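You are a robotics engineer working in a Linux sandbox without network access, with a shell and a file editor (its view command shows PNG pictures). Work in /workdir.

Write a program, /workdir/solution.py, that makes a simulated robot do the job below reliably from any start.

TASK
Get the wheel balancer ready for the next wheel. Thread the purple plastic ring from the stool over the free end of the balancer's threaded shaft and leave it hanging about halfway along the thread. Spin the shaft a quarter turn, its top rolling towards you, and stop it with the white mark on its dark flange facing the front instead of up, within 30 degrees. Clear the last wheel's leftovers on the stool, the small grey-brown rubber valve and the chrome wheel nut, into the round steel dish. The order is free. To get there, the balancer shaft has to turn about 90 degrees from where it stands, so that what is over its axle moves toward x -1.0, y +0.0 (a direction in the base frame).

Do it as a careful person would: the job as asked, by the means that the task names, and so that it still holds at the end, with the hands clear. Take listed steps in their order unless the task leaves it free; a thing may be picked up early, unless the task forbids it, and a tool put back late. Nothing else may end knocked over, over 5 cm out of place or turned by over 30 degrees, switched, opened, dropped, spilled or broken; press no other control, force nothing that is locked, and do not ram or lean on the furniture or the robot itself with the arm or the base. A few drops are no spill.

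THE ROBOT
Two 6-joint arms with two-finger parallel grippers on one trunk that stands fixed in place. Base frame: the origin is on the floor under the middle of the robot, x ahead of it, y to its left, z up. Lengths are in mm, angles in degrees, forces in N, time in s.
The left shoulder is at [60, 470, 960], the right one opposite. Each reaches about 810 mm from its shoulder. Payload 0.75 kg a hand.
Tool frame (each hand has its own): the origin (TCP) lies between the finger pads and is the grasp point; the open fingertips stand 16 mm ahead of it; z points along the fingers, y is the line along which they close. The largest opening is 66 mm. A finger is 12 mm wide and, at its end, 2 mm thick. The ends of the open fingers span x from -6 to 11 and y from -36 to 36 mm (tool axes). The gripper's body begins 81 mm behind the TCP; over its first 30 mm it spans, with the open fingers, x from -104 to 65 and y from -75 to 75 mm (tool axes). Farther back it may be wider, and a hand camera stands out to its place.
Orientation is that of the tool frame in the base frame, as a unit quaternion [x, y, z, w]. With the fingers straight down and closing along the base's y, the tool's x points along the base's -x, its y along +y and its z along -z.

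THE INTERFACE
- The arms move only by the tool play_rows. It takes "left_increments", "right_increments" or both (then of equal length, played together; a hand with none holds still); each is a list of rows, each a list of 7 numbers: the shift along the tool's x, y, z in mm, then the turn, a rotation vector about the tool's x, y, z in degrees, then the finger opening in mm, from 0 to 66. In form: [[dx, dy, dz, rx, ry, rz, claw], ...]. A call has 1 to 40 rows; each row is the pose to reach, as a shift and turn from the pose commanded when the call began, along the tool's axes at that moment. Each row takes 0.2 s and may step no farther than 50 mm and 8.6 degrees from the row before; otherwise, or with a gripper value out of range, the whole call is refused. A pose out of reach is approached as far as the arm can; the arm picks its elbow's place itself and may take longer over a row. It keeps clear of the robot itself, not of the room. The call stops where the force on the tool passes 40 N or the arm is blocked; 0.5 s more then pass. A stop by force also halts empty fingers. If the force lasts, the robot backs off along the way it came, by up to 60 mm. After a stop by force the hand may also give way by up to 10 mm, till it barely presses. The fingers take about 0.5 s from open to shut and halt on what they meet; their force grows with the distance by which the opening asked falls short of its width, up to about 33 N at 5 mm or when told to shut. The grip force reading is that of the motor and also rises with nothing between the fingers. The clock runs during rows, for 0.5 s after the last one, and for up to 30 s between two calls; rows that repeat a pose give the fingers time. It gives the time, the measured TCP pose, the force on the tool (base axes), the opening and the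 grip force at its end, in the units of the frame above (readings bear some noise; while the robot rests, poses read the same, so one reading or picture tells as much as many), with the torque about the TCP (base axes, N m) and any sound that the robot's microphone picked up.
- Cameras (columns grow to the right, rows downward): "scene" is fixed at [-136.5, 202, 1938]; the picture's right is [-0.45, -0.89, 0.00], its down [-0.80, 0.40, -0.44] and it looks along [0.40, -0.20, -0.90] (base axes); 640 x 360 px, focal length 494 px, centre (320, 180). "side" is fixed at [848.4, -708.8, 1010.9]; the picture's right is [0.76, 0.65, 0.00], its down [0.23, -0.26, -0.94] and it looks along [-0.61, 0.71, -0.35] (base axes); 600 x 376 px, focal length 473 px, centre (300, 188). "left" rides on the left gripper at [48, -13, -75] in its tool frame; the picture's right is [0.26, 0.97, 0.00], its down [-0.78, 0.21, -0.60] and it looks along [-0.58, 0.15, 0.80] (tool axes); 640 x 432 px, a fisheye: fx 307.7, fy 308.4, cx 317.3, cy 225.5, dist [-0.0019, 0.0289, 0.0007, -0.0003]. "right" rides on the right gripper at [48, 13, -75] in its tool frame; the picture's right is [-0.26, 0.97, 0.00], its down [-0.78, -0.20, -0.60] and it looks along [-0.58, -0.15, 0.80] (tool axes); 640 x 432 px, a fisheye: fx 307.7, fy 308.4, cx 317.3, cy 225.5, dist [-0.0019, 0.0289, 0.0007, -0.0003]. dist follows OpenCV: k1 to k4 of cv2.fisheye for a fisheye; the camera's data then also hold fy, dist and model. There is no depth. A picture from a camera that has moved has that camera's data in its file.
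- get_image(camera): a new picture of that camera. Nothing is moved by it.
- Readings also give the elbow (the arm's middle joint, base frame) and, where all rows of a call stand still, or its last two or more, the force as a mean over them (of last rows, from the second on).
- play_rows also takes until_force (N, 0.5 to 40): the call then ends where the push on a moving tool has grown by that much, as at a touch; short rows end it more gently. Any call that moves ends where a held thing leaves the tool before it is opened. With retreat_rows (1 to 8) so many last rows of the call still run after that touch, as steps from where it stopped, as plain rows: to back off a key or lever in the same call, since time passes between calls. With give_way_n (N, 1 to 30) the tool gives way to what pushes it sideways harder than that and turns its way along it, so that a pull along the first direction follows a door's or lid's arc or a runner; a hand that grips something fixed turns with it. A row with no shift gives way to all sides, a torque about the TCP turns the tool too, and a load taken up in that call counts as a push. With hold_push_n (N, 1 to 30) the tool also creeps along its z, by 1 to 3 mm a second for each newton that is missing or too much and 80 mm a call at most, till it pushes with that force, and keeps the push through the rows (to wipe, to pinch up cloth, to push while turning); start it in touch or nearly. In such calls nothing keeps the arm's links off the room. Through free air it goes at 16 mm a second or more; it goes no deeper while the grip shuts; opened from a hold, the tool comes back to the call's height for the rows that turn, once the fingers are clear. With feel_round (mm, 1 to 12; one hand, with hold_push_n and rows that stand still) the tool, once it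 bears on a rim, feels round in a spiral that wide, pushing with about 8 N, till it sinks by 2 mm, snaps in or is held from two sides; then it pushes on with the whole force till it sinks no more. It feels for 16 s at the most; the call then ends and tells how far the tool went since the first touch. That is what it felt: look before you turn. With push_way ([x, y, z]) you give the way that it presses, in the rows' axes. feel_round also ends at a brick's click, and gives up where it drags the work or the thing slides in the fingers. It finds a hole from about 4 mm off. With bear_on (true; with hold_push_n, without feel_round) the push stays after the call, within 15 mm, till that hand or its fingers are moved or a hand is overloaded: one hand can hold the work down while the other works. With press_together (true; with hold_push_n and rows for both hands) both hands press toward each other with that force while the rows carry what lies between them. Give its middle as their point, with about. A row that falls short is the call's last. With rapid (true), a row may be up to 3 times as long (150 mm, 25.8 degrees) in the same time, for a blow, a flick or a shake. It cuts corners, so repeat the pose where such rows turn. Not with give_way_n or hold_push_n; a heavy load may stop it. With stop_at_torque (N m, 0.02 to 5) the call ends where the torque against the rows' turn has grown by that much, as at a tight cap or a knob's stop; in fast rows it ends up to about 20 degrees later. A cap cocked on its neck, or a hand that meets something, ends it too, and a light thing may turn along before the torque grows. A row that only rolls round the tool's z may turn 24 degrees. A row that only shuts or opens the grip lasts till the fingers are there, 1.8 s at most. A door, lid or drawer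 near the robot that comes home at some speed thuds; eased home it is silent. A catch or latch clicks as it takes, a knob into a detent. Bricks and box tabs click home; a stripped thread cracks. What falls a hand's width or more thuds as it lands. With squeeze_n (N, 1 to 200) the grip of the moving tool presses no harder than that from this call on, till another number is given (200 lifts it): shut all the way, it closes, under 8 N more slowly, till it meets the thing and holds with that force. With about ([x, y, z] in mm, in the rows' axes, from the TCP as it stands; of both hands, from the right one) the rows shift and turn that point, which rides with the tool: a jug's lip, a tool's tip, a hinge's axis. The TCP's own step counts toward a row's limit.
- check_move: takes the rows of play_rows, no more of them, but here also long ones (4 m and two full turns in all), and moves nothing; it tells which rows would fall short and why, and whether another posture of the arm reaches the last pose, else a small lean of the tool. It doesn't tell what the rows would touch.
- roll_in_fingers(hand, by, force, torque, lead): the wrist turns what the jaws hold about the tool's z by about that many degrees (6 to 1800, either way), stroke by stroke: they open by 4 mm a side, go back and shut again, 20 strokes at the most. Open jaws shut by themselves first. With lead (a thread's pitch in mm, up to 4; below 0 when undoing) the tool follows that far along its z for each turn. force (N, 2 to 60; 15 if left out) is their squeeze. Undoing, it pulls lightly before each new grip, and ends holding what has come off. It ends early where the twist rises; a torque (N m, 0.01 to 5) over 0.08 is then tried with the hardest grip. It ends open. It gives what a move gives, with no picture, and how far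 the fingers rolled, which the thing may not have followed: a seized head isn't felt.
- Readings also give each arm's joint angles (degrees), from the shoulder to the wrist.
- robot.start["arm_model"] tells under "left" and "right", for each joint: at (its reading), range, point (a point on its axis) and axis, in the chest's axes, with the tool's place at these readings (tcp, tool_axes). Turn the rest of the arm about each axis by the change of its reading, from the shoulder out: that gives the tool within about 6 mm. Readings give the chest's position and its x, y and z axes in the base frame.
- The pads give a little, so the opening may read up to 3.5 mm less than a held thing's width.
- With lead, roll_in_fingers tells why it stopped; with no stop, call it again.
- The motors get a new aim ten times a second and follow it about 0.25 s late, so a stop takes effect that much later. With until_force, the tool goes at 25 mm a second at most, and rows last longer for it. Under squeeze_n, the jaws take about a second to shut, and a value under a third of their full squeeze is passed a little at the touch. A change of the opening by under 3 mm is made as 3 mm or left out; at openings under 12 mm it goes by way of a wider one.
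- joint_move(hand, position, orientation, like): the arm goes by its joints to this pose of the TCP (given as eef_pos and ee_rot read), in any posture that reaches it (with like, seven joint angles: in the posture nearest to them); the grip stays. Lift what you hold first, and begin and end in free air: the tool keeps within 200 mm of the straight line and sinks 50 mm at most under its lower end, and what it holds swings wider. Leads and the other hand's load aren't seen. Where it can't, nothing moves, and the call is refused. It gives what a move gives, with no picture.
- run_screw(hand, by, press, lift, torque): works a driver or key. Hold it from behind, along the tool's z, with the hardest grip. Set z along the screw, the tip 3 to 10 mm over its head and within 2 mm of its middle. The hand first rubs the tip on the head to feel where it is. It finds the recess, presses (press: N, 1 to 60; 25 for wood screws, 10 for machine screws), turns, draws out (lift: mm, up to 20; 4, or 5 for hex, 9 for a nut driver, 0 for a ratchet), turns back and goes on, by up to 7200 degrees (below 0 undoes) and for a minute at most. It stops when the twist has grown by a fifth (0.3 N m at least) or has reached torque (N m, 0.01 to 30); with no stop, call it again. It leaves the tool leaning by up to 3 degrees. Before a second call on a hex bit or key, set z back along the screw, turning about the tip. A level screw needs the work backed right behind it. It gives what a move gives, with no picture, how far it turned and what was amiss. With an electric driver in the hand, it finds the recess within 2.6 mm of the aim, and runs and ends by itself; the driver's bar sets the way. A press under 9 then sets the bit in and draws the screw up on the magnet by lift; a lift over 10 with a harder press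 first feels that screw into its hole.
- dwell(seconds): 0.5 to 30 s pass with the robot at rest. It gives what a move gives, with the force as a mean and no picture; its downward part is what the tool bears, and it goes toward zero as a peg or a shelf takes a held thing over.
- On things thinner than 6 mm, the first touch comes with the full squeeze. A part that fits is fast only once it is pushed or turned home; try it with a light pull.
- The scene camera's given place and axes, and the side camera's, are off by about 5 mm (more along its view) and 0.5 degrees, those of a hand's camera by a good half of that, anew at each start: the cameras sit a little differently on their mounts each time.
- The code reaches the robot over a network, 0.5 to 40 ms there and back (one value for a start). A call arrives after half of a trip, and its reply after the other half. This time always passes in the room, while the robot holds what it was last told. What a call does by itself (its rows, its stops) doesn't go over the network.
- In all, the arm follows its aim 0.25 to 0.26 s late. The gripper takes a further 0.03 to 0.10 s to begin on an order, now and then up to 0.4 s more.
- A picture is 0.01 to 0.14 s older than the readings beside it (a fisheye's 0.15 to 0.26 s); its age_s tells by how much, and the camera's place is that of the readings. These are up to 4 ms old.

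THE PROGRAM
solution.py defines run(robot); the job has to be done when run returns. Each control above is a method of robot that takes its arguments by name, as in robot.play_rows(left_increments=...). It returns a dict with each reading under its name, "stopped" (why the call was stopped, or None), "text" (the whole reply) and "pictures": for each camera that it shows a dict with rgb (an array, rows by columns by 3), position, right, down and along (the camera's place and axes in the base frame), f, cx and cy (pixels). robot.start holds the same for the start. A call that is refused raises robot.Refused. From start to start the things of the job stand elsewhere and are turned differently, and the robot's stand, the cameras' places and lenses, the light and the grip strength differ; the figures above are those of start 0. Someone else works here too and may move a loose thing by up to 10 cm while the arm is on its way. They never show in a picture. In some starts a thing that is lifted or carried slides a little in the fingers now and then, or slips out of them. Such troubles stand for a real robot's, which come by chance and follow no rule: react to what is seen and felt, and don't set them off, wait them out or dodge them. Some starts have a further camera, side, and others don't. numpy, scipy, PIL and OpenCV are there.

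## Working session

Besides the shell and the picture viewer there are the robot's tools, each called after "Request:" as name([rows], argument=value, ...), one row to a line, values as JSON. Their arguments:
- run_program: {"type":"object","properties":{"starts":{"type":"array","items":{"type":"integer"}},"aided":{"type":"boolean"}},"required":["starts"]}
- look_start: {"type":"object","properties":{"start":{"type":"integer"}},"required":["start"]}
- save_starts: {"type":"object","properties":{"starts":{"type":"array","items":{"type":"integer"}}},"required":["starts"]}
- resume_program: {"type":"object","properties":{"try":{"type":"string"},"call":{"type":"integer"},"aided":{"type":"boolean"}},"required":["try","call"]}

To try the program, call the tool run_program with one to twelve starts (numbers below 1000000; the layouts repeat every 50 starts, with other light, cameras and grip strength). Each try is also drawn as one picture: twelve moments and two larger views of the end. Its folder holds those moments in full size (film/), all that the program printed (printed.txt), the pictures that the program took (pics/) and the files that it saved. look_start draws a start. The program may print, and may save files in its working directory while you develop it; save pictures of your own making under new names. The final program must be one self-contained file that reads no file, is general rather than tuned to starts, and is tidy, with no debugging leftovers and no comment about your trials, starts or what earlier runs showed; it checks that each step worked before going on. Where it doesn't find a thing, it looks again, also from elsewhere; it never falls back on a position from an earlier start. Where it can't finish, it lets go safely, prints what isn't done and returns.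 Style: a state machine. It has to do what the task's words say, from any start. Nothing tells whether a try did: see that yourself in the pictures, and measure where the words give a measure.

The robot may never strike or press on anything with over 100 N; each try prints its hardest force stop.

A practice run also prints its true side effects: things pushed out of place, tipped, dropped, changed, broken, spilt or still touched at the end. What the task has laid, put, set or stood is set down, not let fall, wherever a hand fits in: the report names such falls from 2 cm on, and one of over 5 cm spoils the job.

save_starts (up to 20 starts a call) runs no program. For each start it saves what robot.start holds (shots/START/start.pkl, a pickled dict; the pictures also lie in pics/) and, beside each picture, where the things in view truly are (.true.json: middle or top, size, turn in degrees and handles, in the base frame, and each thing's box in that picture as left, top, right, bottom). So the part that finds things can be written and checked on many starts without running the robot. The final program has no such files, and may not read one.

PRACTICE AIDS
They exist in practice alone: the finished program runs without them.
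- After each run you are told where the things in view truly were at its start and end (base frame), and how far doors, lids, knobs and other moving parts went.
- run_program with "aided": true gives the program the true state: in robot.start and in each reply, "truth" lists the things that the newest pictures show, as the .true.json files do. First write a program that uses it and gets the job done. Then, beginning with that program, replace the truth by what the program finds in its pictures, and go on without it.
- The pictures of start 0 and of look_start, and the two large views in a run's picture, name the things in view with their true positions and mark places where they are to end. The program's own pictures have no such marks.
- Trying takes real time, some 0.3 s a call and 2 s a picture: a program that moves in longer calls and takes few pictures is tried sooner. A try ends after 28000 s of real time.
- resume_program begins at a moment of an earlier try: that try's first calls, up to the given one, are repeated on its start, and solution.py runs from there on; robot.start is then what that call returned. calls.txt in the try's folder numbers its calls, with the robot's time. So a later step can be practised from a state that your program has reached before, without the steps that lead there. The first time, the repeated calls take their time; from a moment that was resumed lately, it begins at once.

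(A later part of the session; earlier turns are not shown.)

```bash
cd /workdir; cat > summ.py <<'E'
import pickle,json,glob,numpy as np
for i in range(50):
    try: s=pickle.load(open(f'shots/{i}/start.pkl','rb'))
    except: continue
    th={}
    for f in glob.glob(f'shots/{i}/pics/*.true.json'):
        for t in json.load(open(f))['things']: th[t['name']]=t
    def g(n):
        t=th.get(n)
        if not t: return None
        return (t.get('centre',t.get('top')),t.get('size'),t.get('yaw'),t.get('tilt'))
    print(i,list(s['pictures']),'L',s['left_eef_pos'],'R',s['right_eef_pos'],s['chest position'])
    for n in th:
        t=th[n]
        if n in('balancer hood','top dish'): continue
        print('    ',n,{k:v for k,v in t.items() if k not in('name','box','moves','shut_open')})
E
python3 summ.py | head -150
```

```text
0 ['scene', 'right', 'left', 'side'] L [350.4, 46.1, 968.3] R [380.7, -388.0, 984.3] [0.1, -0.1, 960.0]
     purple hub ring {'centre': [322.0, -241.0, 640.0], 'size': [71.0, 62.0, 9.0], 'yaw': 135.0, 'tilt': 0, 'foot_top_z': [635.0, 644.0]}
     balancer shaft thread {'top': [420.0, 90.0, 718.0], 'size': [20.0, 240.0], 'yaw': 0.0}
     balancer shaft {'centre': [420.0, 234.0, 700.0], 'axis': [0.0, -1.0, 0.0], 'pivot': [420.0, 260.0, 700.0], 'now': 0.0}
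     perished snap-in valve {'centre': [495.0, -376.0, 644.0], 'size': [18.0, 44.0, 18.0], 'yaw': -169.0, 'tilt': 0, 'foot_top_z': [635.0, 653.0]}
     chrome wheel nut {'centre': [447.0, -377.0, 650.0], 'size': [22.0, 19.0, 30.0], 'yaw': -44.0, 'tilt': 0, 'foot_top_z': [635.0, 665.0]}
     steel parts dish {'centre': [472.0, -252.0, 660.0], 'size': [120.0, 117.0, 50.0], 'yaw': -7.0, 'tilt': 0, 'foot_top_z': [635.0, 685.0]}
1 ['scene', 'right', 'left', 'side'] L [288.0, 28.0, 923.0] R [398.9, -373.4, 939.5] [-0.0, -0.0, 960.0]
     purple hub ring {'centre': [332.0, -222.0, 640.0], 'size': [71.0, 62.0, 9.0], 'yaw': -27.0, 'tilt': 0, 'foot_top_z': [635.0, 644.0]}
     balancer shaft thread {'top': [420.0, 90.0, 718.0], 'size': [20.0, 240.0], 'yaw': 0.0}
     balancer shaft {'centre': [420.0, 234.0, 700.0], 'axis': [0.0, -1.0, 0.0], 'pivot': [420.0, 260.0, 700.0], 'now': 0.0}
     perished snap-in valve {'centre': [276.0, -334.0, 644.0], 'size': [18.0, 44.0, 18.0], 'yaw': -11.0, 'tilt': 0, 'foot_top_z': [635.0, 653.0]}
     chrome wheel nut {'centre': [322.0, -320.0, 650.0], 'size': [22.0, 19.0, 30.0], 'yaw': -129.0, 'tilt': 0, 'foot_top_z': [635.0, 665.0]}
     steel parts dish {'centre': [466.0, -274.0, 660.0], 'size': [120.0, 117.0, 50.0], 'yaw': -163.0, 'tilt': 0, 'foot_top_z': [635.0, 685.0]}
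     workshop stool {'centre': [400.0, -300.0, 318.0], 'size': [444.0, 444.0, 635.0], 'yaw': -90.0, 'tilt': 0, 'foot_top_z': [0.0, 635.0]}
2 ['scene', 'right', 'left', 'side'] L [287.2, 34.0, 947.4] R [422.3, -405.3, 1001.2] [-0.1, 0.0, 960.1]
     purple hub ring {'centre': [299.0, -239.0, 640.0], 'size': [71.0, 62.0, 9.0], 'yaw': -82.0, 'tilt': 0, 'foot_top_z': [635.0, 644.0]}
     balancer shaft thread {'top': [370.0, 90.0, 718.0], 'size': [20.0, 240.0], 'yaw': 0.0}
     balancer shaft {'centre': [370.0, 234.0, 700.0], 'axis': [0.0, -1.0, 0.0], 'pivot': [370.0, 260.0, 700.0], 'now': 0.0}
     perished snap-in valve {'centre': [257.0, -333.0, 644.0], 'size': [18.0, 44.0, 18.0], 'yaw': -116.0, 'tilt': 0, 'foot_top_z': [635.0, 653.0]}
     chrome wheel nut {'centre': [418.0, -325.0, 650.0], 'size': [22.0, 19.0, 30.0], 'yaw': 94.0, 'tilt': 0, 'foot_top_z': [635.0, 665.0]}
     steel parts dish {'centre': [415.0, -231.0, 660.0], 'size': [120.0, 117.0, 50.0], 'yaw': -92.0, 'tilt': 0, 'foot_top_z': [635.0, 685.0]}
3 ['scene', 'right', 'left', 'side'] L [406.2, 98.0, 934.6] R [389.8, -222.5, 968.9] [0.1, -0.2, 960.0]
     purple hub ring {'centre': [330.0, -212.0, 640.0], 'size': [71.0, 62.0, 9.0], 'yaw': -144.0, 'tilt': 0, 'foot_top_z': [635.0, 644.0]}
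     balancer shaft thread {'top': [470.0, 190.0, 718.0], 'size': [20.0, 240.0], 'yaw': 0.0}
     balancer shaft {'centre': [470.0, 334.0, 700.0], 'axis': [0.0, -1.0, 0.0], 'pivot': [470.0, 360.0, 700.0], 'now': 0.0}
     perished snap-in valve {'centre': [430.0, -294.0, 644.0], 'size': [18.0, 44.0, 18.0], 'yaw': -177.0, 'tilt': 0, 'foot_top_z': [635.0, 653.0]}
     chrome wheel nut {'centre': [369.0, -309.0, 650.0], 'size': [22.0, 19.0, 30.0], 'yaw': -119.0, 'tilt': 0, 'foot_top_z': [635.0, 665.0]}
     steel parts dish {'centre': [473.0, -167.0, 660.0], 'size': [120.0, 117.0, 50.0], 'yaw': 72.0, 'tilt': 0, 'foot_top_z': [635.0, 685.0]}
     workshop stool {'centre': [450.0, -200.0, 318.0], 'size': [444.0, 444.0, 635.0], 'yaw': -90.0, 'tilt': 0, 'foot_top_z': [0.0, 635.0]}
4 ['scene', 'right', 'left', 'side'] L [281.6, 68.0, 930.9] R [398.3, -278.8, 976.6] [-0.1, -0.0, 960.0]
     purple hub ring {'centre': [318.0, -184.0, 640.0], 'size': [71.0, 62.0, 9.0], 'yaw': -113.0, 'tilt': 0, 'foot_top_z': [635.0, 644.0]}
     balancer shaft thread {'top': [420.0, 140.0, 718.0], 'size': [20.0, 240.0], 'yaw': 0.0}
     balancer shaft {'centre': [420.0, 284.0, 700.0], 'axis': [0.0, -1.0, 0.0], 'pivot': [420.0, 310.0, 700.0], 'now': 0.0}
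     perished snap-in valve {'centre': [317.0, -273.0, 644.0], 'size': [18.0, 44.0, 18.0], 'yaw': 55.0, 'tilt': 0, 'foot_top_z': [635.0, 653.0]}
     chrome wheel nut {'centre': [397.0, -350.0, 650.0], 'size': [22.0, 19.0, 30.0], 'yaw': 61.0, 'tilt': 0, 'foot_top_z': [635.0, 665.0]}
     steel parts dish {'centre': [447.0, -243.0, 660.0], 'size': [120.0, 117.0, 50.0], 'yaw': 90.0, 'tilt': 0, 'foot_top_z': [635.0, 685.0]}
     workshop stool {'centre': [400.0, -250.0, 318.0], 'size': [444.0, 444.0, 635.0], 'yaw': -90.0, 'tilt': 0, 'foot_top_z': [0.0, 635.0]}
5 ['scene', 'right', 'left', 'side'] L [408.1, 91.5, 950.9] R [442.0, -345.8, 896.5] [-0.0, -0.0, 960.1]
     purple hub ring {'centre': [380.0, -179.0, 640.0], 'size': [71.0, 62.0, 9.0], 'yaw': -120.0, 'tilt': 0, 'foot_top_z': [635.0, 644.0]}
     balancer shaft thread {'top': [470.0, 140.0, 718.0], 'size': [20.0, 240.0], 'yaw': 0.0}
     balancer shaft {'centre': [470.0, 284.0, 700.0], 'axis': [0.0, -1.0, 0.0], 'pivot': [470.0, 310.0, 700.0], 'now': 0.0}
     perished snap-in valve {'centre': [413.0, -368.0, 644.0], 'size': [18.0, 44.0, 18.0], 'yaw': 5.0, 'tilt': 0, 'foot_top_z': [635.0, 653.0]}
     chrome wheel nut {'centre': [501.0, -339.0, 650.0], 'size': [22.0, 19.0, 30.0], 'yaw': 157.0, 'tilt': 0, 'foot_top_z': [635.0, 665.0]}
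     steel parts dish {'centre': [527.0, -198.0, 660.0], 'size': [120.0, 117.0, 50.0], 'yaw': -96.0, 'tilt': 0, 'foot_top_z': [635.0, 685.0]}
     workshop stool {'centre': [450.0, -250.0, 318.0], 'size': [444.0, 444.0, 635.0], 'yaw': -90.0, 'tilt': 0, 'foot_top_z': [0.0, 635.0]}
6 ['scene', 'right', 'left', 'side'] L [352.8, 24.7, 997.7] R [381.3, -428.3, 930.0] [-0.1, -0.0, 960.1]
     purple hub ring {'centre': [368.0, -375.0, 640.0], 'size': [71.0, 62.0, 9.0], 'yaw': 67.0, 'tilt': 0, 'foot_top_z': [635.0, 644.0]}
     balancer shaft thread {'top': [420.0, 90.0, 718.0], 'size': [20.0, 240.0], 'yaw': 0.0}
     balancer shaft {'centre': [420.0, 234.0, 700.0], 'axis': [0.0, -1.0, 0.0], 'pivot': [420.0, 260.0, 700.0], 'now': 0.0}
     perished snap-in valve {'centre': [286.0, -387.0, 644.0], 'size': [18.0, 44.0, 18.0], 'yaw': -64.0, 'tilt': 0, 'foot_top_z': [635.0, 653.0]}
     chrome wheel nut {'centre': [446.0, -379.0, 650.0], 'size': [22.0, 19.0, 30.0], 'yaw': 71.0, 'tilt': 0, 'foot_top_z': [635.0, 665.0]}
     steel parts dish {'centre': [457.0, -245.0, 660.0], 'size': [120.0, 117.0, 50.0], 'yaw': 93.0, 'tilt': 0, 'foot_top_z': [635.0, 685.0]}
     workshop stool {'centre': [400.0, -300.0, 318.0], 'size': [444.0, 444.0, 635.0], 'yaw': -90.0, 'tilt': 0, 'foot_top_z': [0.0, 635.0]}
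7 ['scene', 'right', 'left', 'side'] L [281.6, 65.8, 952.5] R [448.9, -322.2, 961.0] [0.0, -0.0, 960.1]
     purple hub ring {'centre': [289.0, -303.0, 640.0], 'size': [71.0, 62.0, 9.0], 'yaw': 76.0, 'tilt': 0, 'foot_top_z': [635.0, 644.0]}
     balancer shaft thread {'top': [420.0, 140.0, 718.0], 'size': [20.0, 240.0], 'yaw': 0.0}
     balancer shaft {'centre': [420.0, 284.0, 700.0], 'axis': [0.0, -1.0, 0.0], 'pivot': [420.0, 310.0, 700.0], 'now': 0.0}
     perished snap-in valve {'centre': [375.0, -332.0, 644.0], 'size': [18.0, 44.0, 18.0], 'yaw': -159.0, 'tilt': 0, 'foot_top_z': [635.0, 653.0]}
     chrome wheel nut {'centre': [471.0, -359.0, 650.0], 'size': [22.0, 19.0, 30.0], 'yaw': 112.0, 'tilt': 0, 'foot_top_z': [635.0, 665.0]}
     steel parts dish {'centre': [470.0, -201.0, 660.0], 'size': [120.0, 117.0, 50.0], 'yaw': 113.0, 'tilt': 0, 'foot_top_z': [635.0, 685.0]}
     workshop stool {'centre': [400.0, -250.0, 318.0], 'size': [444.0, 444.0, 635.0], 'yaw': -90.0, 'tilt': 0, 'foot_top_z': [0.0, 635.0]}
8 ['scene', 'right', 'left', 'side'] L [351.9, 30.0, 961.2] R [361.9, -280.0, 915.3] [-0.1, 0.1, 960.0]
     purple hub ring {'centre': [330.0, -247.0, 640.0], 'size': [71.0, 62.0, 9.0], 'yaw': 86.0, 'tilt': 0, 'foot_top_z': [635.0, 644.0]}
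     balancer shaft thread {'top': [420.0, 90.0, 718.0], 'size': [20.0, 240.0], 'yaw': 0.0}
     balancer shaft {'centre': [420.0, 234.0, 700.0], 'axis': [0.0, -1.0, 0.0], 'pivot': [420.0, 260.0, 700.0], 'now': 0.0}
     perished snap-in valve {'centre': [288.0, -356.0, 644.0], 'size': [18.0, 44.0, 18.0], 'yaw': -171.0, 'tilt': 0, 'foot_top_z': [635.0, 653.0]}
     chrome wheel nut {'centre': [490.0, -387.0, 650.0], 'size': [22.0, 19.0, 30.0], 'yaw': -136.0, 'tilt': 0, 'foot_top_z': [635.0, 665.0]}
     steel parts dish {'centre': [465.0, -291.0, 660.0], 'size': [120.0, 117.0, 50.0], 'yaw': -173.0, 'tilt': 0, 'foot_top_z': [635.0, 685.0]}
     workshop stool {'centre': [400.0, -300.0, 318.0], 'size': [444.0, 444.0, 635.0], 'yaw': -90.0, 'tilt': 0, 'foot_top_z': [0.0, 635.0]}
9 ['scene', 'right', 'left', 'side'] L [348.5, 59.3, 969.3] R [380.1, -262.9, 895.1] [0.0, 0.1, 960.1]
     purple hub ring {'centre': [308.0, -213.0, 640.0], 'size': [71.0, 62.0, 9.0], 'yaw': -97.0, 'tilt': 0, 'foot_top_z': [635.0, 644.0]}
     balancer shaft thread {'top': [420.0, 140.0, 718.0], 'size': [20.0, 240.0], 'yaw': 0.0}
     balancer shaft {'centre': [420.0, 284.0, 700.0], 'axis': [0.0, -1.0, 0.0], 'pivot': [420.0, 310.0, 700.0], 'now': 0.0}
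     perished snap-in valve {'centre': [342.0, -348.0, 644.0], 'size': [18.0, 44.0, 18.0], 'yaw': -124.0, 'tilt': 0, 'foot_top_z': [635.0, 653.0]}
     chrome wheel nut {'centre': [523.0, -335.0, 650.0], 'size': [22.0, 19.0, 30.0], 'yaw': -167.0, 'tilt': 0, 'foot_top_z': [635.0, 665.0]}
     steel parts dish {'centre': [475.0, -211.0, 660.0], 'size': [120.0, 117.0, 50.0], 'yaw': -64.0, 'tilt': 0, 'foot_top_z': [635.0, 685.0]}
     workshop stool {'centre': [400.0, -250.0, 318.0], 'size': [444.0, 444.0, 635.0], 'yaw': -90.0, 'tilt': 0, 'foot_top_z': [0.0, 635.0]}
10 ['scene', 'right', 'left', 'side'] L [333.1, 120.3, 989.5] R [449.0, -182.4, 899.6] [-0.1, -0.1, 960.1]
     purple hub ring {'centre': [383.0, -124.0, 640.0], 'size': [71.0, 62.0, 9.0], 'yaw': 5.0, 'tilt': 0, 'foot_top_z': [635.0, 644.0]}
     balancer shaft thread {'top': [520.0, 240.0, 718.0], 'size': [20.0, 240.0], 'yaw': 0.0}
     balancer shaft {'centre': [520.0, 384.0, 700.0], 'axis': [0.0, -1.0, 0.0], 'pivot': [520.0, 410.0, 700.0], 'now': 0.0}
     perished snap-in valve {'centre': [422.0, -238.0, 644.0], 'size': [18.0, 44.0, 18.0], 'yaw': -50.0, 'tilt': 0, 'foot_top_z': [635.0, 653.0]}
     chrome wheel nut {'centre': [610.0, -239.0, 650.0], 'size': [22.0, 19.0, 30.0], 'yaw': -152.0, 'tilt': 0, 'foot_top_z': [635.0, 665.0]}
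     steel parts dish {'centre': [567.0, -124.0, 660.0], 'size': [120.0, 117.0, 50.0], 'yaw': 166.0, 'tilt': 0, 'foot_top_z': [635.0, 685.0]}
     workshop stool {'centre': [500.0, -150.0, 318.0], 'size': [444.0, 444.0, 635.0], 'yaw': -90.0, 'tilt': 0, 'foot_top_z': [0.0, 635.0]}
11 ['scene', 'right', 'left', 'side'] L [343.6, 84.8, 967.3] R [471.8, -322.6, 952.6] [-0.1, 0.1, 959.9]
     purple hub ring {'centre': [348.0, -201.0, 640.0], 'size': [71.0, 62.0, 9.0], 'yaw': -92.0, 'tilt': 0, 'foot_top_z': [635.0, 644.0]}
     balancer shaft thread {'top': [470.0, 140.0, 718.0], 'size': [20.0, 240.0], 'yaw': 0.0}
     balancer shaft {'centre': [470.0, 284.0, 700.0], 'axis': [0.0, -1.0, 0.0], 'pivot': [470.0, 310.0, 700.0], 'now': 0.0}
     perished snap-in valve {'centre': [523.0, -340.0, 644.0], 'size': [18.0, 44.0, 18.0], 'yaw': -9.0, 'tilt': 0, 'foot_top_z': [635.0, 653.0]}
     chrome wheel nut {'centre': [364.0, -364.0, 650.0], 'size': [22.0, 19.0, 30.0], 'yaw': -48.0, 'tilt': 0, 'foot_top_z': [635.0, 665.0]}
     steel parts dish {'centre': [454.0, -217.0, 660.0], 'size': [120.0, 117.0, 50.0], 'yaw': -179.0, 'tilt': 0, 'foot_top_z': [635.0, 685.0]}
     workshop stool {'centre': [450.0, -250.0, 318.0], 'size': [444.0, 444.0, 635.0], 'yaw': -90.0, 'tilt': 0, 'foot_top_z': [0.0, 635.0]}
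12 ['scene', 'right', 'left', 'side'] L [443.6, 247.4, 983.7] R [406.3, -201.3, 935.0] [0.1, -0.0, 959.9]
     purple hub ring {'centre': [415.0, -151.0, 640.0], 'size': [71.0, 62.0, 9.0], 'yaw': 100.0, 'tilt': 0, 'foot_top_z': [635.0, 644.0]}
     balancer shaft thread {'top': [520.0, 240.0, 718.0], 'size': [20.0, 240.0], 'yaw': 0.0}
     balancer shaft {'centre': [520.0, 384.0, 700.0], 'axis': [0.0, -1.0, 0.0], 'pivot': [520.0, 410.0, 700.0], 'now': 0.0}
     perished snap-in valve {'centre': [428.0, -234.0, 644.0], 'size': [18.0, 44.0, 18.0], 'yaw': 108.0, 'tilt': 0, 'foot_top_z': [635.0, 653.0]}
     chrome wheel nut {'centre': [590.0, -202.0, 650.0], 'size': [22.0, 19.0, 30.0], 'yaw': 25.0, 'tilt': 0, 'foot_top_z': [635.0, 665.0]}
     steel parts dish {'centre': [570.0, -105.0, 660.0], 'size': [120.0, 117.0, 50.0], 'yaw': -83.0, 'tilt': 0, 'foot_top_z': [635.0, 685.0]}
     workshop stool {'centre': [500.0, -150.0, 318.0], 'size': [444.0, 444.0, 635.0], 'yaw': -90.0, 'tilt': 0, 'foot_top_z': [0.0, 635.0]}
13 ['scene', 'right', 'left', 'side'] L [284.6, 47.0, 930.3] R [396.1, -364.4, 1000.4] [0.1, 0.1, 960.1]
     purple hub ring {'centre': [261.0, -246.0, 640.0], 'size': [71.0, 62.0, 9.0], 'yaw': -32.0, 'tilt': 0, 'foot_top_z': [635.0, 644.0]}
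     balancer shaft thread {'top': [370.0, 90.0, 718.0], 'size': [20.0, 240.0], 'yaw': 0.0}
     balancer shaft {'centre': [370.0, 234.0, 700.0], 'axis': [0.0, -1.0, 0.0], 'pivot': [370.0, 260.0, 700.0], 'now': 0.0}
     perished snap-in valve {'centre': [340.0, -356.0, 644.0], 'size': [18.0, 44.0, 18.0], 'yaw': -179.0, 'tilt': 0, 'foot_top_z': [635.0, 653.0]}
     chrome wheel nut {'centre': [440.0, -371.0, 650.0], 'size': [22.0, 19.0, 30.0], 'yaw': 22.0, 'tilt': 0, 'foot_top_z': [635.0, 665.0]}
     steel parts dish {'centre': [409.0, -238.0, 660.0], 'size': [120.0, 117.0, 50.0], 'yaw': -77.0, 'tilt': 0, 'foot_top_z': [635.0, 685.0]}
14 ['scene', 'right', 'left', 'side'] L [404.3, 106.2, 901.0] R [416.8, -305.2, 924.5] [0.1, 0.1, 960.1]
     purple hub ring {'centre': [283.0, -281.0, 640.0], 'size': [71.0, 62.0, 9.0], 'yaw': 64.0, 'tilt': 0, 'foot_top_z': [635.0, 644.0]}
     balancer shaft thread {'top': [420.0, 140.0, 718.0], 'size': [20.0, 240.0], 'yaw': 0.0}
     balancer shaft {'centre': [420.0, 284.0, 700.0], 'axis': [0.0, -1.0, 0.0], 'pivot': [420.0, 310.0, 700.0], 'now': 0.0}
     perished snap-in valve {'centre': [373.0, -371.0, 644.0], 'size': [18.0, 44.0, 18.0], 'yaw': 25.0, 'tilt': 0, 'foot_top_z': [635.0, 653.0]}
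     chrome wheel nut {'centre': [353.0, -284.0, 650.0], 'size': [22.0, 19.0, 30.0], 'yaw': 69.0, 'tilt': 0, 'foot_top_z': [635.0, 665.0]}
     steel parts dish {'centre': [463.0, -183.0, 660.0], 'size': [120.0, 117.0, 50.0], 'yaw': 94.0, 'tilt': 0, 'foot_top_z': [635.0, 685.0]}
     workshop stool {'centre': [400.0, -250.0, 318.0], 'size': [444.0, 444.0, 635.0], 'yaw': -90.0, 'tilt': 0, 'foot_top_z': [0.0, 635.0]}
15 ['scene', 'right', 'left', 'side'] L [405.7, 95.2, 911.8] R [427.9, -253.6, 932.8] [-0.1, 0.1, 959.9]
     purple hub ring {'centre': [300.0, -175.0, 640.0], 'size': [71.0, 62.0, 9.0], 'yaw': -84.0, 'tilt': 0, 'foot_top_z': [635.0, 644.0]}
     balancer shaft thread {'top': [420.0, 140.0, 718.0], 'size': [20.0, 240.0], 'yaw': 0.0}
     balancer shaft {'centre': [420.0, 284.0, 700.0], 'axis': [0.0, -1.0, 0.0], 'pivot': [420.0, 310.0, 700.0], 'now': 0.0}
     perished snap-in valve {'centre': [381.0, -341.0, 644.0], 'size': [18.0, 44.0, 18.0], 'yaw': 130.0, 'tilt': 0, 'foot_top_z': [635.0, 653.0]}
     chrome wheel nut {'centre': [295.0, -291.0, 650.0], 'size': [22.0, 19.0, 30.0], 'yaw': -85.0, 'tilt': 0, 'foot_top_z': [635.0, 665.0]}
     steel parts dish {'centre': [460.0, -232.0, 660.0], 'size': [120.0, 117.0, 50.0], 'yaw': 89.0, 'tilt': 0, 'foot_top_z': [635.0, 685.0]}
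     workshop stool {'centre': [400.0, -250.0, 318.0], 'size': [444.0, 444.0, 635.0], 'yaw': -90.0, 'tilt': 0, 'foot_top_z': [0.0, 635.0]}
16 ['scene', 'right', 'left', 'side'] L [279.2, 79.9, 961.9] R [371.3, -193.1, 992.2] [-0.1, -0.2, 960.1]
     purple hub ring {'centre': [330.0, -113.0, 640.0], 'size': [71.0, 62.0, 9.0], 'yaw': -167.0, 'tilt': 0, 'foot_top_z': [635.0, 644.0]}
     balancer shaft thread {'top': [420.0, 190.0, 718.0], 'size': [20.0, 240.0], 'yaw': 0.0}
     balancer shaft {'centre': [420.0, 334.0, 700.0], 'axis': [0.0, -1.0, 0.0], 'pivot': [420.0, 360.0, 700.0], 'now': 0.0}
     perished snap-in valve {'centre': [418.0, -319.0, 644.0], 'size': [18.0, 44.0, 18.0], 'yaw': -79.0, 'tilt': 0, 'foot_top_z': [635.0, 653.0]}
     chrome wheel nut {'centre': [349.0, -204.0, 650.0], 'size': [22.0, 19.0, 30.0], 'yaw': -53.0, 'tilt': 0, 'foot_top_z': [635.0, 665.0]}
     steel parts dish {'centre': [476.0, -155.0, 660.0], 'size': [120.0, 117.0, 50.0], 'yaw': 86.0, 'tilt': 0, 'foot_top_z': [635.0, 685.0]}
17 ['scene', 'right', 'left', 'side'] L [412.8, 57.6, 912.0] R [346.7, -355.3, 926.4] [0.0, 0.1, 960.0]
     purple hub ring {'centre': [285.0, -321.0, 640.0], 'size': [71.0, 62.0, 9.0], 'yaw': -176.0, 'tilt': 0, 'foot_top_z': [635.0, 644.0]}
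     balancer shaft thread {'top': [420.0, 90.0, 718.0], 'size': [20.0, 240.0], 'yaw': 0.0}
     balancer shaft {'centre': [420.0, 234.0, 700.0], 'axis': [0.0, -1.0, 0.0], 'pivot': [420.0, 260.0, 700.0], 'now': 0.0}
     perished snap-in valve {'centre': [319.0, -408.0, 644.0], 'size': [18.0, 44.0, 18.0], 'yaw': 110.0, 'tilt': 0, 'foot_top_z': [635.0, 653.0]}
     chrome wheel nut {'centre': [386.0, -302.0, 650.0], 'size': [22.0, 19.0, 30.0], 'yaw': 73.0, 'tilt': 0, 'foot_top_z': [635.0, 665.0]}
     steel parts dish {'centre': [481.0, -248.0, 660.0], 'size': [120.0, 117.0, 50.0], 'yaw': -6.0, 'tilt': 0, 'foot_top_z': [635.0, 685.0]}
     workshop stool {'centre': [400.0, -300.0, 318.0], 'size': [444.0, 444.0, 635.0], 'yaw': -90.0, 'tilt': 0, 'foot_top_z': [0.0, 635.0]}
18 ['scene', 'right', 'left', 'side'] L [408.1, 74.7, 903.4] R [392.5, -369.9, 998.8] [-0.0, -0.2, 960.0]
     purple hub ring {'centre': [320.0, -248.0, 640.0], 'size': [71.0, 62.0, 9.0], 'yaw': 83.0, 'tilt': 0, 'foot_top_z': [635.0, 644.0]}
     balancer shaft thread {'top': [420.0, 90.0, 718.0], 'size': [20.0, 240.0], 'yaw': 0.0}
     balancer shaft {'centre': [420.0, 234.0, 700.0], 'axis': [0.0, -1.0, 0.0], 'pivot': [420.0, 260.0, 700.0], 'now': 0.0}
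     perished snap-in valve {'centre': [333.0, -338.0, 644.0], 'size': [18.0, 44.0, 18.0], 'yaw': 47.0, 'tilt': 0, 'foot_top_z': [635.0, 653.0]}
     chrome wheel nut {'centre': [462.0, -379.0, 650.0], 'size': [22.0, 19.0, 30.0], 'yaw': 138.0, 'tilt': 0, 'foot_top_z': [635.0, 665.0]}
     steel parts dish {'centre': [475.0, -256.0, 660.0], 'size': [120.0, 117.0, 50.0], 'yaw': -25.0, 'tilt': 0, 'foot_top_z': [635.0, 685.0]}
19 ['scene', 'right', 'left', 'side'] L [385.9, 159.4, 911.9] R [380.9, -170.9, 976.9] [0.1, 0.0, 959.9]
     purple hub ring {'centre': [333.0, -96.0, 640.0], 'size': [71.0, 62.0, 9.0], 'yaw': 6.0, 'tilt': 0, 'foot_top_z': [635.0, 644.0]}
     balancer shaft thread {'top': [420.0, 190.0, 718.0], 'size': [20.0, 240.0], 'yaw': 0.0}Traceback (most recent call last):
  File "/workdir/summ.py", line 16, in <module>
    print('    ',n,{k:v for k,v in t.items() if k not in('name','box','moves','shut_open')})
    ~~~~~^^^^^^^^^^^^^^^^^^^^^^^^^^^^^^^^^^^^^^^^^^^^^^^^^^^^^^^^^^^^^^^^^^^^^^^^^^^^^^^^^^^
BrokenPipeError: [Errno 32] Broken pipe
```

Request:
save_starts(starts=[40,41,42,43,44,45,46,47,48,49])

```text
shots/40: start.pkl, pics/000_scene.true.json, pics/000_right.true.json, pics/000_left.true.json, pics/000_side.true.json
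shots/41: start.pkl, pics/000_scene.true.json, pics/000_right.true.json, pics/000_left.true.json, pics/000_side.true.json
shots/42: start.pkl, pics/000_scene.true.json, pics/000_right.true.json, pics/000_left.true.json, pics/000_side.true.json
shots/43: start.pkl, pics/000_scene.true.json, pics/000_right.true.json, pics/000_left.true.json, pics/000_side.true.json
shots/44: start.pkl, pics/000_scene.true.json, pics/000_right.true.json, pics/000_left.true.json, pics/000_side.true.json
shots/45: start.pkl, pics/000_scene.true.json, pics/000_right.true.json, pics/000_left.true.json, pics/000_side.true.json
shots/46: start.pkl, pics/000_scene.true.json, pics/000_right.true.json, pics/000_left.true.json, pics/000_side.true.json
shots/47: start.pkl, pics/000_scene.true.json, pics/000_right.true.json, pics/000_left.true.json, pics/000_side.true.json
shots/48: start.pkl, pics/000_scene.true.json, pics/000_right.true.json, pics/000_left.true.json, pics/000_side.true.json
shots/49: start.pkl, pics/000_scene.true.json, pics/000_right.true.json, pics/000_left.true.json, pics/000_side.true.json
```

```bash
cd /workdir; cat > summ.py <<'E'
import pickle,json,glob,numpy as np
for i in range(50):
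    try: s=pickle.load(open(f'shots/{i}/start.pkl','rb'))
    except: continue
    th={}
    for f in glob.glob(f'shots/{i}/pics/*.true.json'):
        for t in json.load(open(f))['things']: th[t['name']]=t
    p=np.array(th['balancer shaft']['pivot'])
    st=p[:2]+[-20,-560]
    r=lambda n:(np.array(th[n]['centre'][:2])-st).astype(int).tolist()
    print(i,len(s['pictures']),p.astype(int),'ring',r('purple hub ring'),'dish',r('steel parts dish'),'nut',r('chrome wheel nut'),'valve',r('perished snap-in valve'),'cam',s['pictures']['scene']['position'].astype(int),int(s['pictures']['scene']['f']), th['balancer shaft']['now'], [n for n in th if n[:3] not in ('bal','pur','per','top','chr','ste','wor')])
E
python3 summ.py
python3 - <<'E'
import cv2,numpy as np
ims=[cv2.imread(f'/workdir/shots/{i}/pics/000_scene.png') for i in range(1,10)]
cv2.imwrite('/workdir/m.png',np.vstack([np.hstack(ims[i:i+3]) for i in (0,3,6)]))
E
```

```text
0 4 [420 260 700] ring [-78, 59] dish [72, 48] nut [47, -77] valve [95, -76] cam [-136  202 1938] 494 0.0 []
1 4 [420 260 700] ring [-68, 78] dish [66, 26] nut [-78, -20] valve [-124, -34] cam [ -20  466 2285] 494 0.0 []
2 4 [370 260 700] ring [-51, 61] dish [65, 69] nut [68, -25] valve [-93, -33] cam [  53 -217 1670] 451 0.0 []
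3 4 [470 360 700] ring [-120, -12] dish [23, 33] nut [-81, -109] valve [-20, -94] cam [ 163    5 1629] 469 0.0 []
4 4 [420 310 700] ring [-82, 66] dish [47, 7] nut [-3, -100] valve [-83, -23] cam [  97 -197 1609] 372 0.0 []
5 4 [470 310 700] ring [-70, 71] dish [77, 52] nut [51, -89] valve [-37, -118] cam [ 205  -83 1626] 453 0.0 []
6 4 [420 260 700] ring [-32, -75] dish [57, 55] nut [46, -79] valve [-114, -87] cam [ 111 -104 1670] 485 0.0 []
7 4 [420 310 700] ring [-111, -53] dish [70, 49] nut [71, -109] valve [-25, -82] cam [ 209 -326 1613] 366 0.0 []
8 4 [420 260 700] ring [-70, 53] dish [65, 9] nut [90, -87] valve [-112, -56] cam [ 796 -573 1288] 375 0.0 []
9 4 [420 310 700] ring [-92, 37] dish [75, 39] nut [123, -85] valve [-58, -98] cam [-197 -422 1391] 485 0.0 []
10 4 [520 410 700] ring [-117, 26] dish [67, 26] nut [110, -89] valve [-78, -88] cam [ 171  307 1620] 340 0.0 []
11 4 [470 310 700] ring [-102, 49] dish [4, 33] nut [-86, -114] valve [73, -90] cam [  35  -88 1626] 494 0.0 []
12 4 [520 410 700] ring [-85, -1] dish [70, 45] nut [90, -52] valve [-72, -84] cam [ 537 -208 1573] 335 0.0 []
13 4 [370 260 700] ring [-89, 54] dish [59, 62] nut [90, -71] valve [-10, -56] cam [ 769 -344 1451] 460 0.0 []
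14 4 [420 310 700] ring [-117, -31] dish [63, 67] nut [-47, -34] valve [-27, -121] cam [  64   18 1631] 494 0.0 []
15 4 [420 310 700] ring [-100, 75] dish [60, 18] nut [-105, -41] valve [-19, -91] cam [ 151  -92 1630] 462 0.0 []
16 4 [420 360 700] ring [-70, 87] dish [76, 45] nut [-51, -4] valve [18, -119] cam [ 341 -465 1912] 477 0.0 []
17 4 [420 260 700] ring [-115, -21] dish [81, 52] nut [-14, -2] valve [-81, -108] cam [ 140  130 1613] 434 0.0 []
18 4 [420 260 700] ring [-80, 52] dish [75, 44] nut [62, -79] valve [-67, -38] cam [  79 -261 1621] 490 0.0 []
19 4 [420 360 700] ring [-67, 104] dish [98, -3] nut [-92, -25] valve [-47, 12] cam [  43  -20 1616] 489 0.0 []
20 4 [420 310 700] ring [-84, 59] dish [92, 16] nut [-35, -16] valve [58, -101] cam [ 732 -308 1514] 390 0.0 []
21 4 [420 360 700] ring [-118, 8] dish [3, 79] nut [-119, -64] valve [67, -87] cam [ -57  283 1952] 494 0.0 []
22 4 [420 360 700] ring [-75, 94] dish [76, 13] nut [48, -101] valve [-54, -48] cam [   2   95 1608] 494 0.0 []
23 4 [420 360 700] ring [-96, 37] dish [64, 56] nut [99, -95] valve [-62, -30] cam [ 849 -883 1416] 494 0.0 []
24 4 [420 310 700] ring [-95, 65] dish [73, 25] nut [-100, -97] valve [-94, -31] cam [ 131 -261 1634] 334 0.0 []
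25 4 [370 310 700] ring [-83, 42] dish [65, 48] nut [-100, -37] valve [-61, -94] cam [-136  300 1896] 494 0.0 []
26 4 [420 360 700] ring [-83, 22] dish [47, -76] nut [-99, -102] valve [-50, -70] cam [  55  187 1652] 395 0.0 []
27 4 [420 310 700] ring [-38, 123] dish [75, 39] nut [100, -90] valve [-99, -36] cam [ 705 -962 1465] 494 0.0 []
28 4 [520 410 700] ring [-69, 58] dish [89, 33] nut [42, -66] valve [-112, -46] cam [ 249  311 1582] 321 0.0 []
29 4 [470 310 700] ring [-115, -47] dish [75, 27] nut [98, -109] valve [-41, -100] cam [ 137  -94 1663] 432 0.0 []
30 4 [470 360 700] ring [-48, -45] dish [78, 53] nut [76, -77] valve [-123, -80] cam [ 395 -266 1599] 311 0.0 []
31 4 [470 360 700] ring [-106, 64] dish [45, 71] nut [-13, -80] valve [-93, -77] cam [  87  -43 1587] 494 0.0 []
32 4 [420 310 700] ring [-81, 34] dish [54, -36] nut [-55, -105] valve [-56, -54] cam [ 161  -84 1654] 433 0.0 []
33 4 [370 310 700] ring [-90, 79] dish [65, 35] nut [42, -95] valve [-21, -86] cam [-144  -57 1961] 494 0.0 []
34 4 [420 360 700] ring [-65, -97] dish [58, 48] nut [36, -67] valve [-93, -29] cam [ 114   65 1621] 494 0.0 []
35 4 [420 310 700] ring [-108, 43] dish [64, 44] nut [-6, -63] valve [-69, -63] cam [  64   41 1612] 494 0.0 []
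36 4 [370 310 700] ring [-47, 75] dish [80, 51] nut [94, -83] valve [-40, 12] cam [ 576 -456 1453] 416 0.0 []
37 4 [420 260 700] ring [-62, 60] dish [74, 39] nut [-2, -93] valve [63, -67] cam [  85   93 1614] 375 0.0 []
38 4 [420 260 700] ring [-59, 71] dish [96, 30] nut [34, -85] valve [-35, -99] cam [   5  -53 1608] 494 0.0 []
39 4 [420 360 700] ring [-78, 56] dish [87, 51] nut [-86, -20] valve [55, -90] cam [ 734 -542 1285] 392 0.0 []
40 4 [370 310 700] ring [-83, 10] dish [64, 48] nut [109, -80] valve [-53, -123] cam [ 712 -434 1390] 356 0.0 []
41 4 [520 410 700] ring [-81, 4] dish [50, 20] nut [-19, -115] valve [-85, -97] cam [ 401 -236 1589] 328 0.0 []
42 4 [470 360 700] ring [-92, 46] dish [65, 37] nut [5, -120] valve [-79, -112] cam [ 139  -70 1617] 444 0.0 []
43 4 [420 360 700] ring [-69, 19] dish [50, 70] nut [65, -120] valve [-79, -71] cam [  18  -92 1615] 493 0.0 []
44 4 [470 360 700] ring [-113, 14] dish [93, 0] nut [-121, -72] valve [-36, -45] cam [ 841 -690 1639] 494 0.0 []
45 4 [420 310 700] ring [-62, 55] dish [82, -42] nut [-109, -52] valve [-26, -65] cam [ 330 -351 1631] 356 0.0 []
46 4 [420 310 700] ring [-102, 62] dish [57, 37] nut [-41, -117] valve [24, -117] cam [ 154 -119 1662] 371 0.0 []
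47 4 [420 310 700] ring [-96, 53] dish [87, -10] nut [-1, -116] valve [-80, -92] cam [  55   12 1613] 494 0.0 []
48 4 [420 310 700] ring [-72, 41] dish [63, 65] nut [-103, -57] valve [36, -108] cam [ 138  -10 1678] 488 0.0 []
49 4 [470 360 700] ring [-96, 62] dish [74, 32] nut [-88, -72] valve [40, -73] cam [ 831 -489 1253] 398 0.0 []
```

View /workdir/m.png

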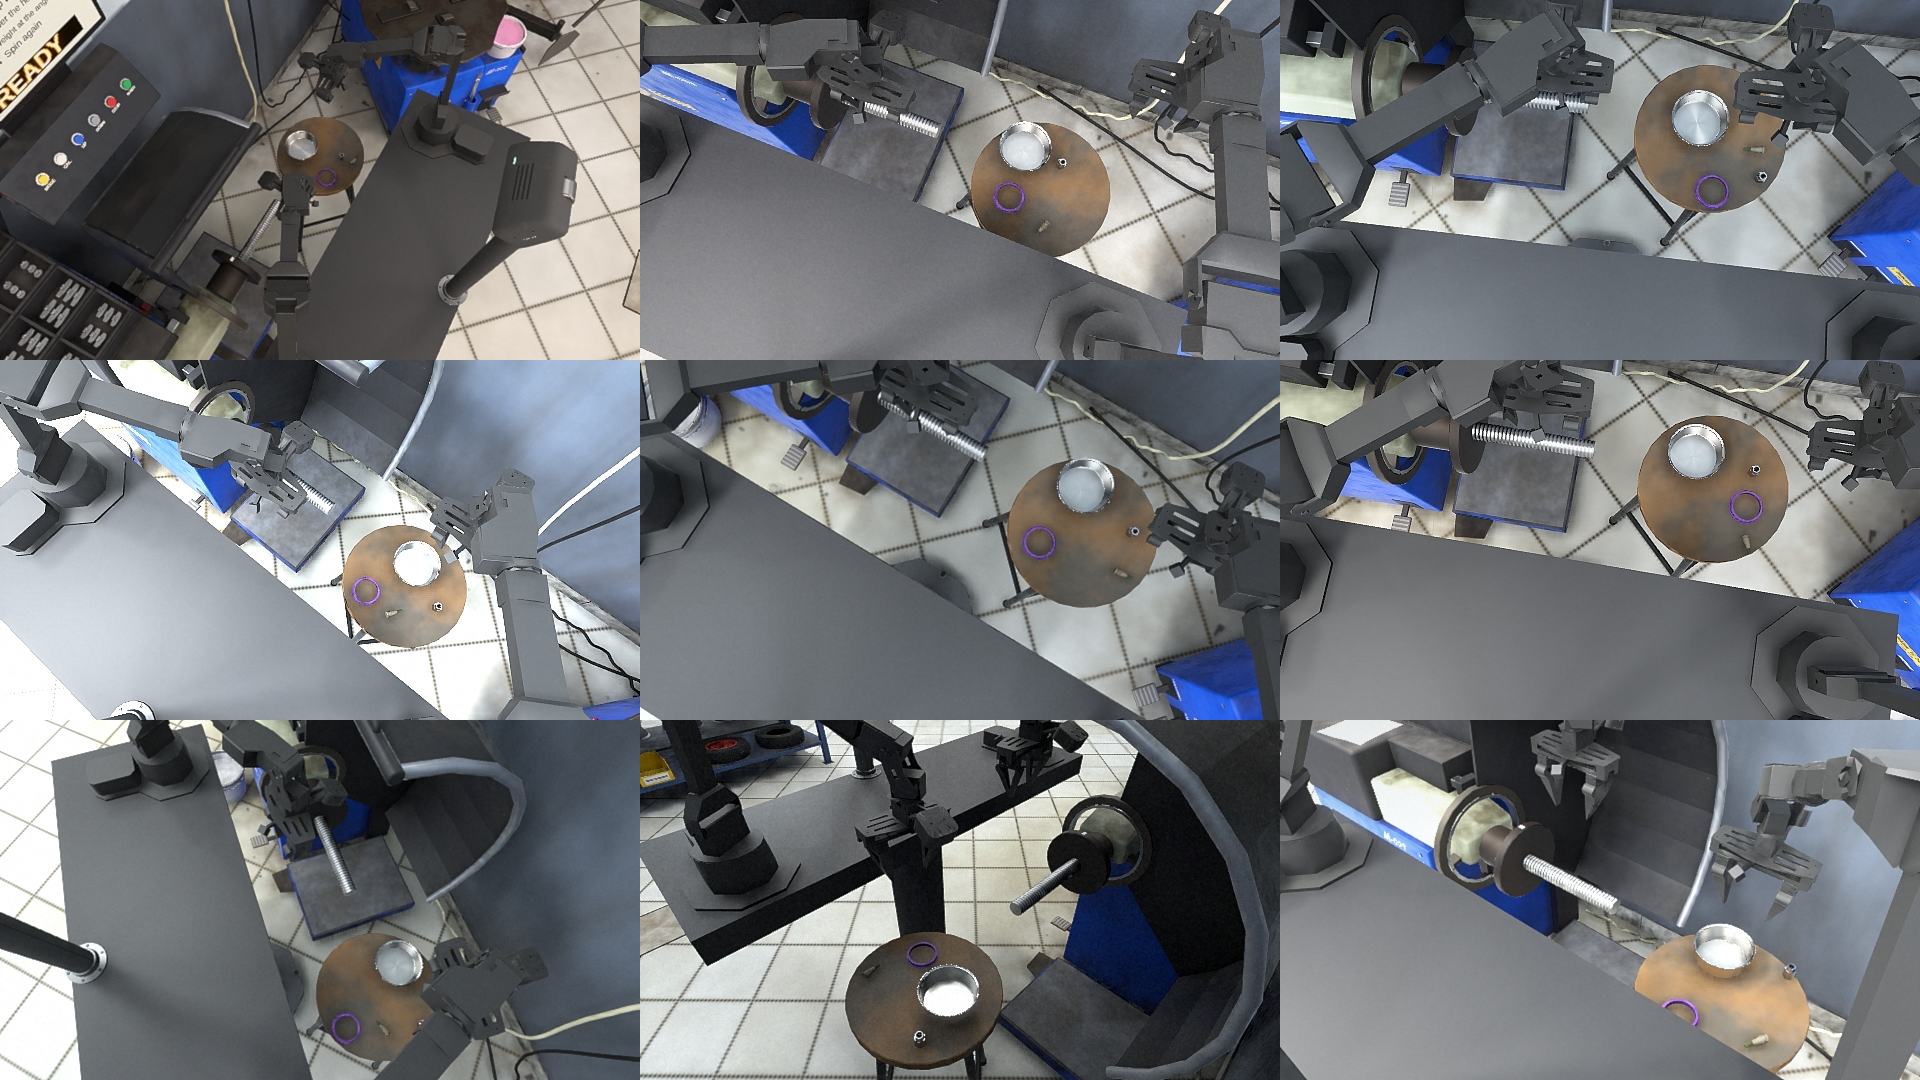

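```bash
cd /workdir; python3 - <<'E'
import cv2,numpy as np
for c in ('right','left','side'):
    ims=[cv2.resize(cv2.imread(f'/workdir/shots/{i}/pics/000_{c}.png'),(640,432)) for i in range(1,10)]
    cv2.imwrite(f'/workdir/m_{c}.png',np.vstack([np.hstack(ims[i:i+3]) for i in (0,3,6)]))
E
```

```text
(no output)
```

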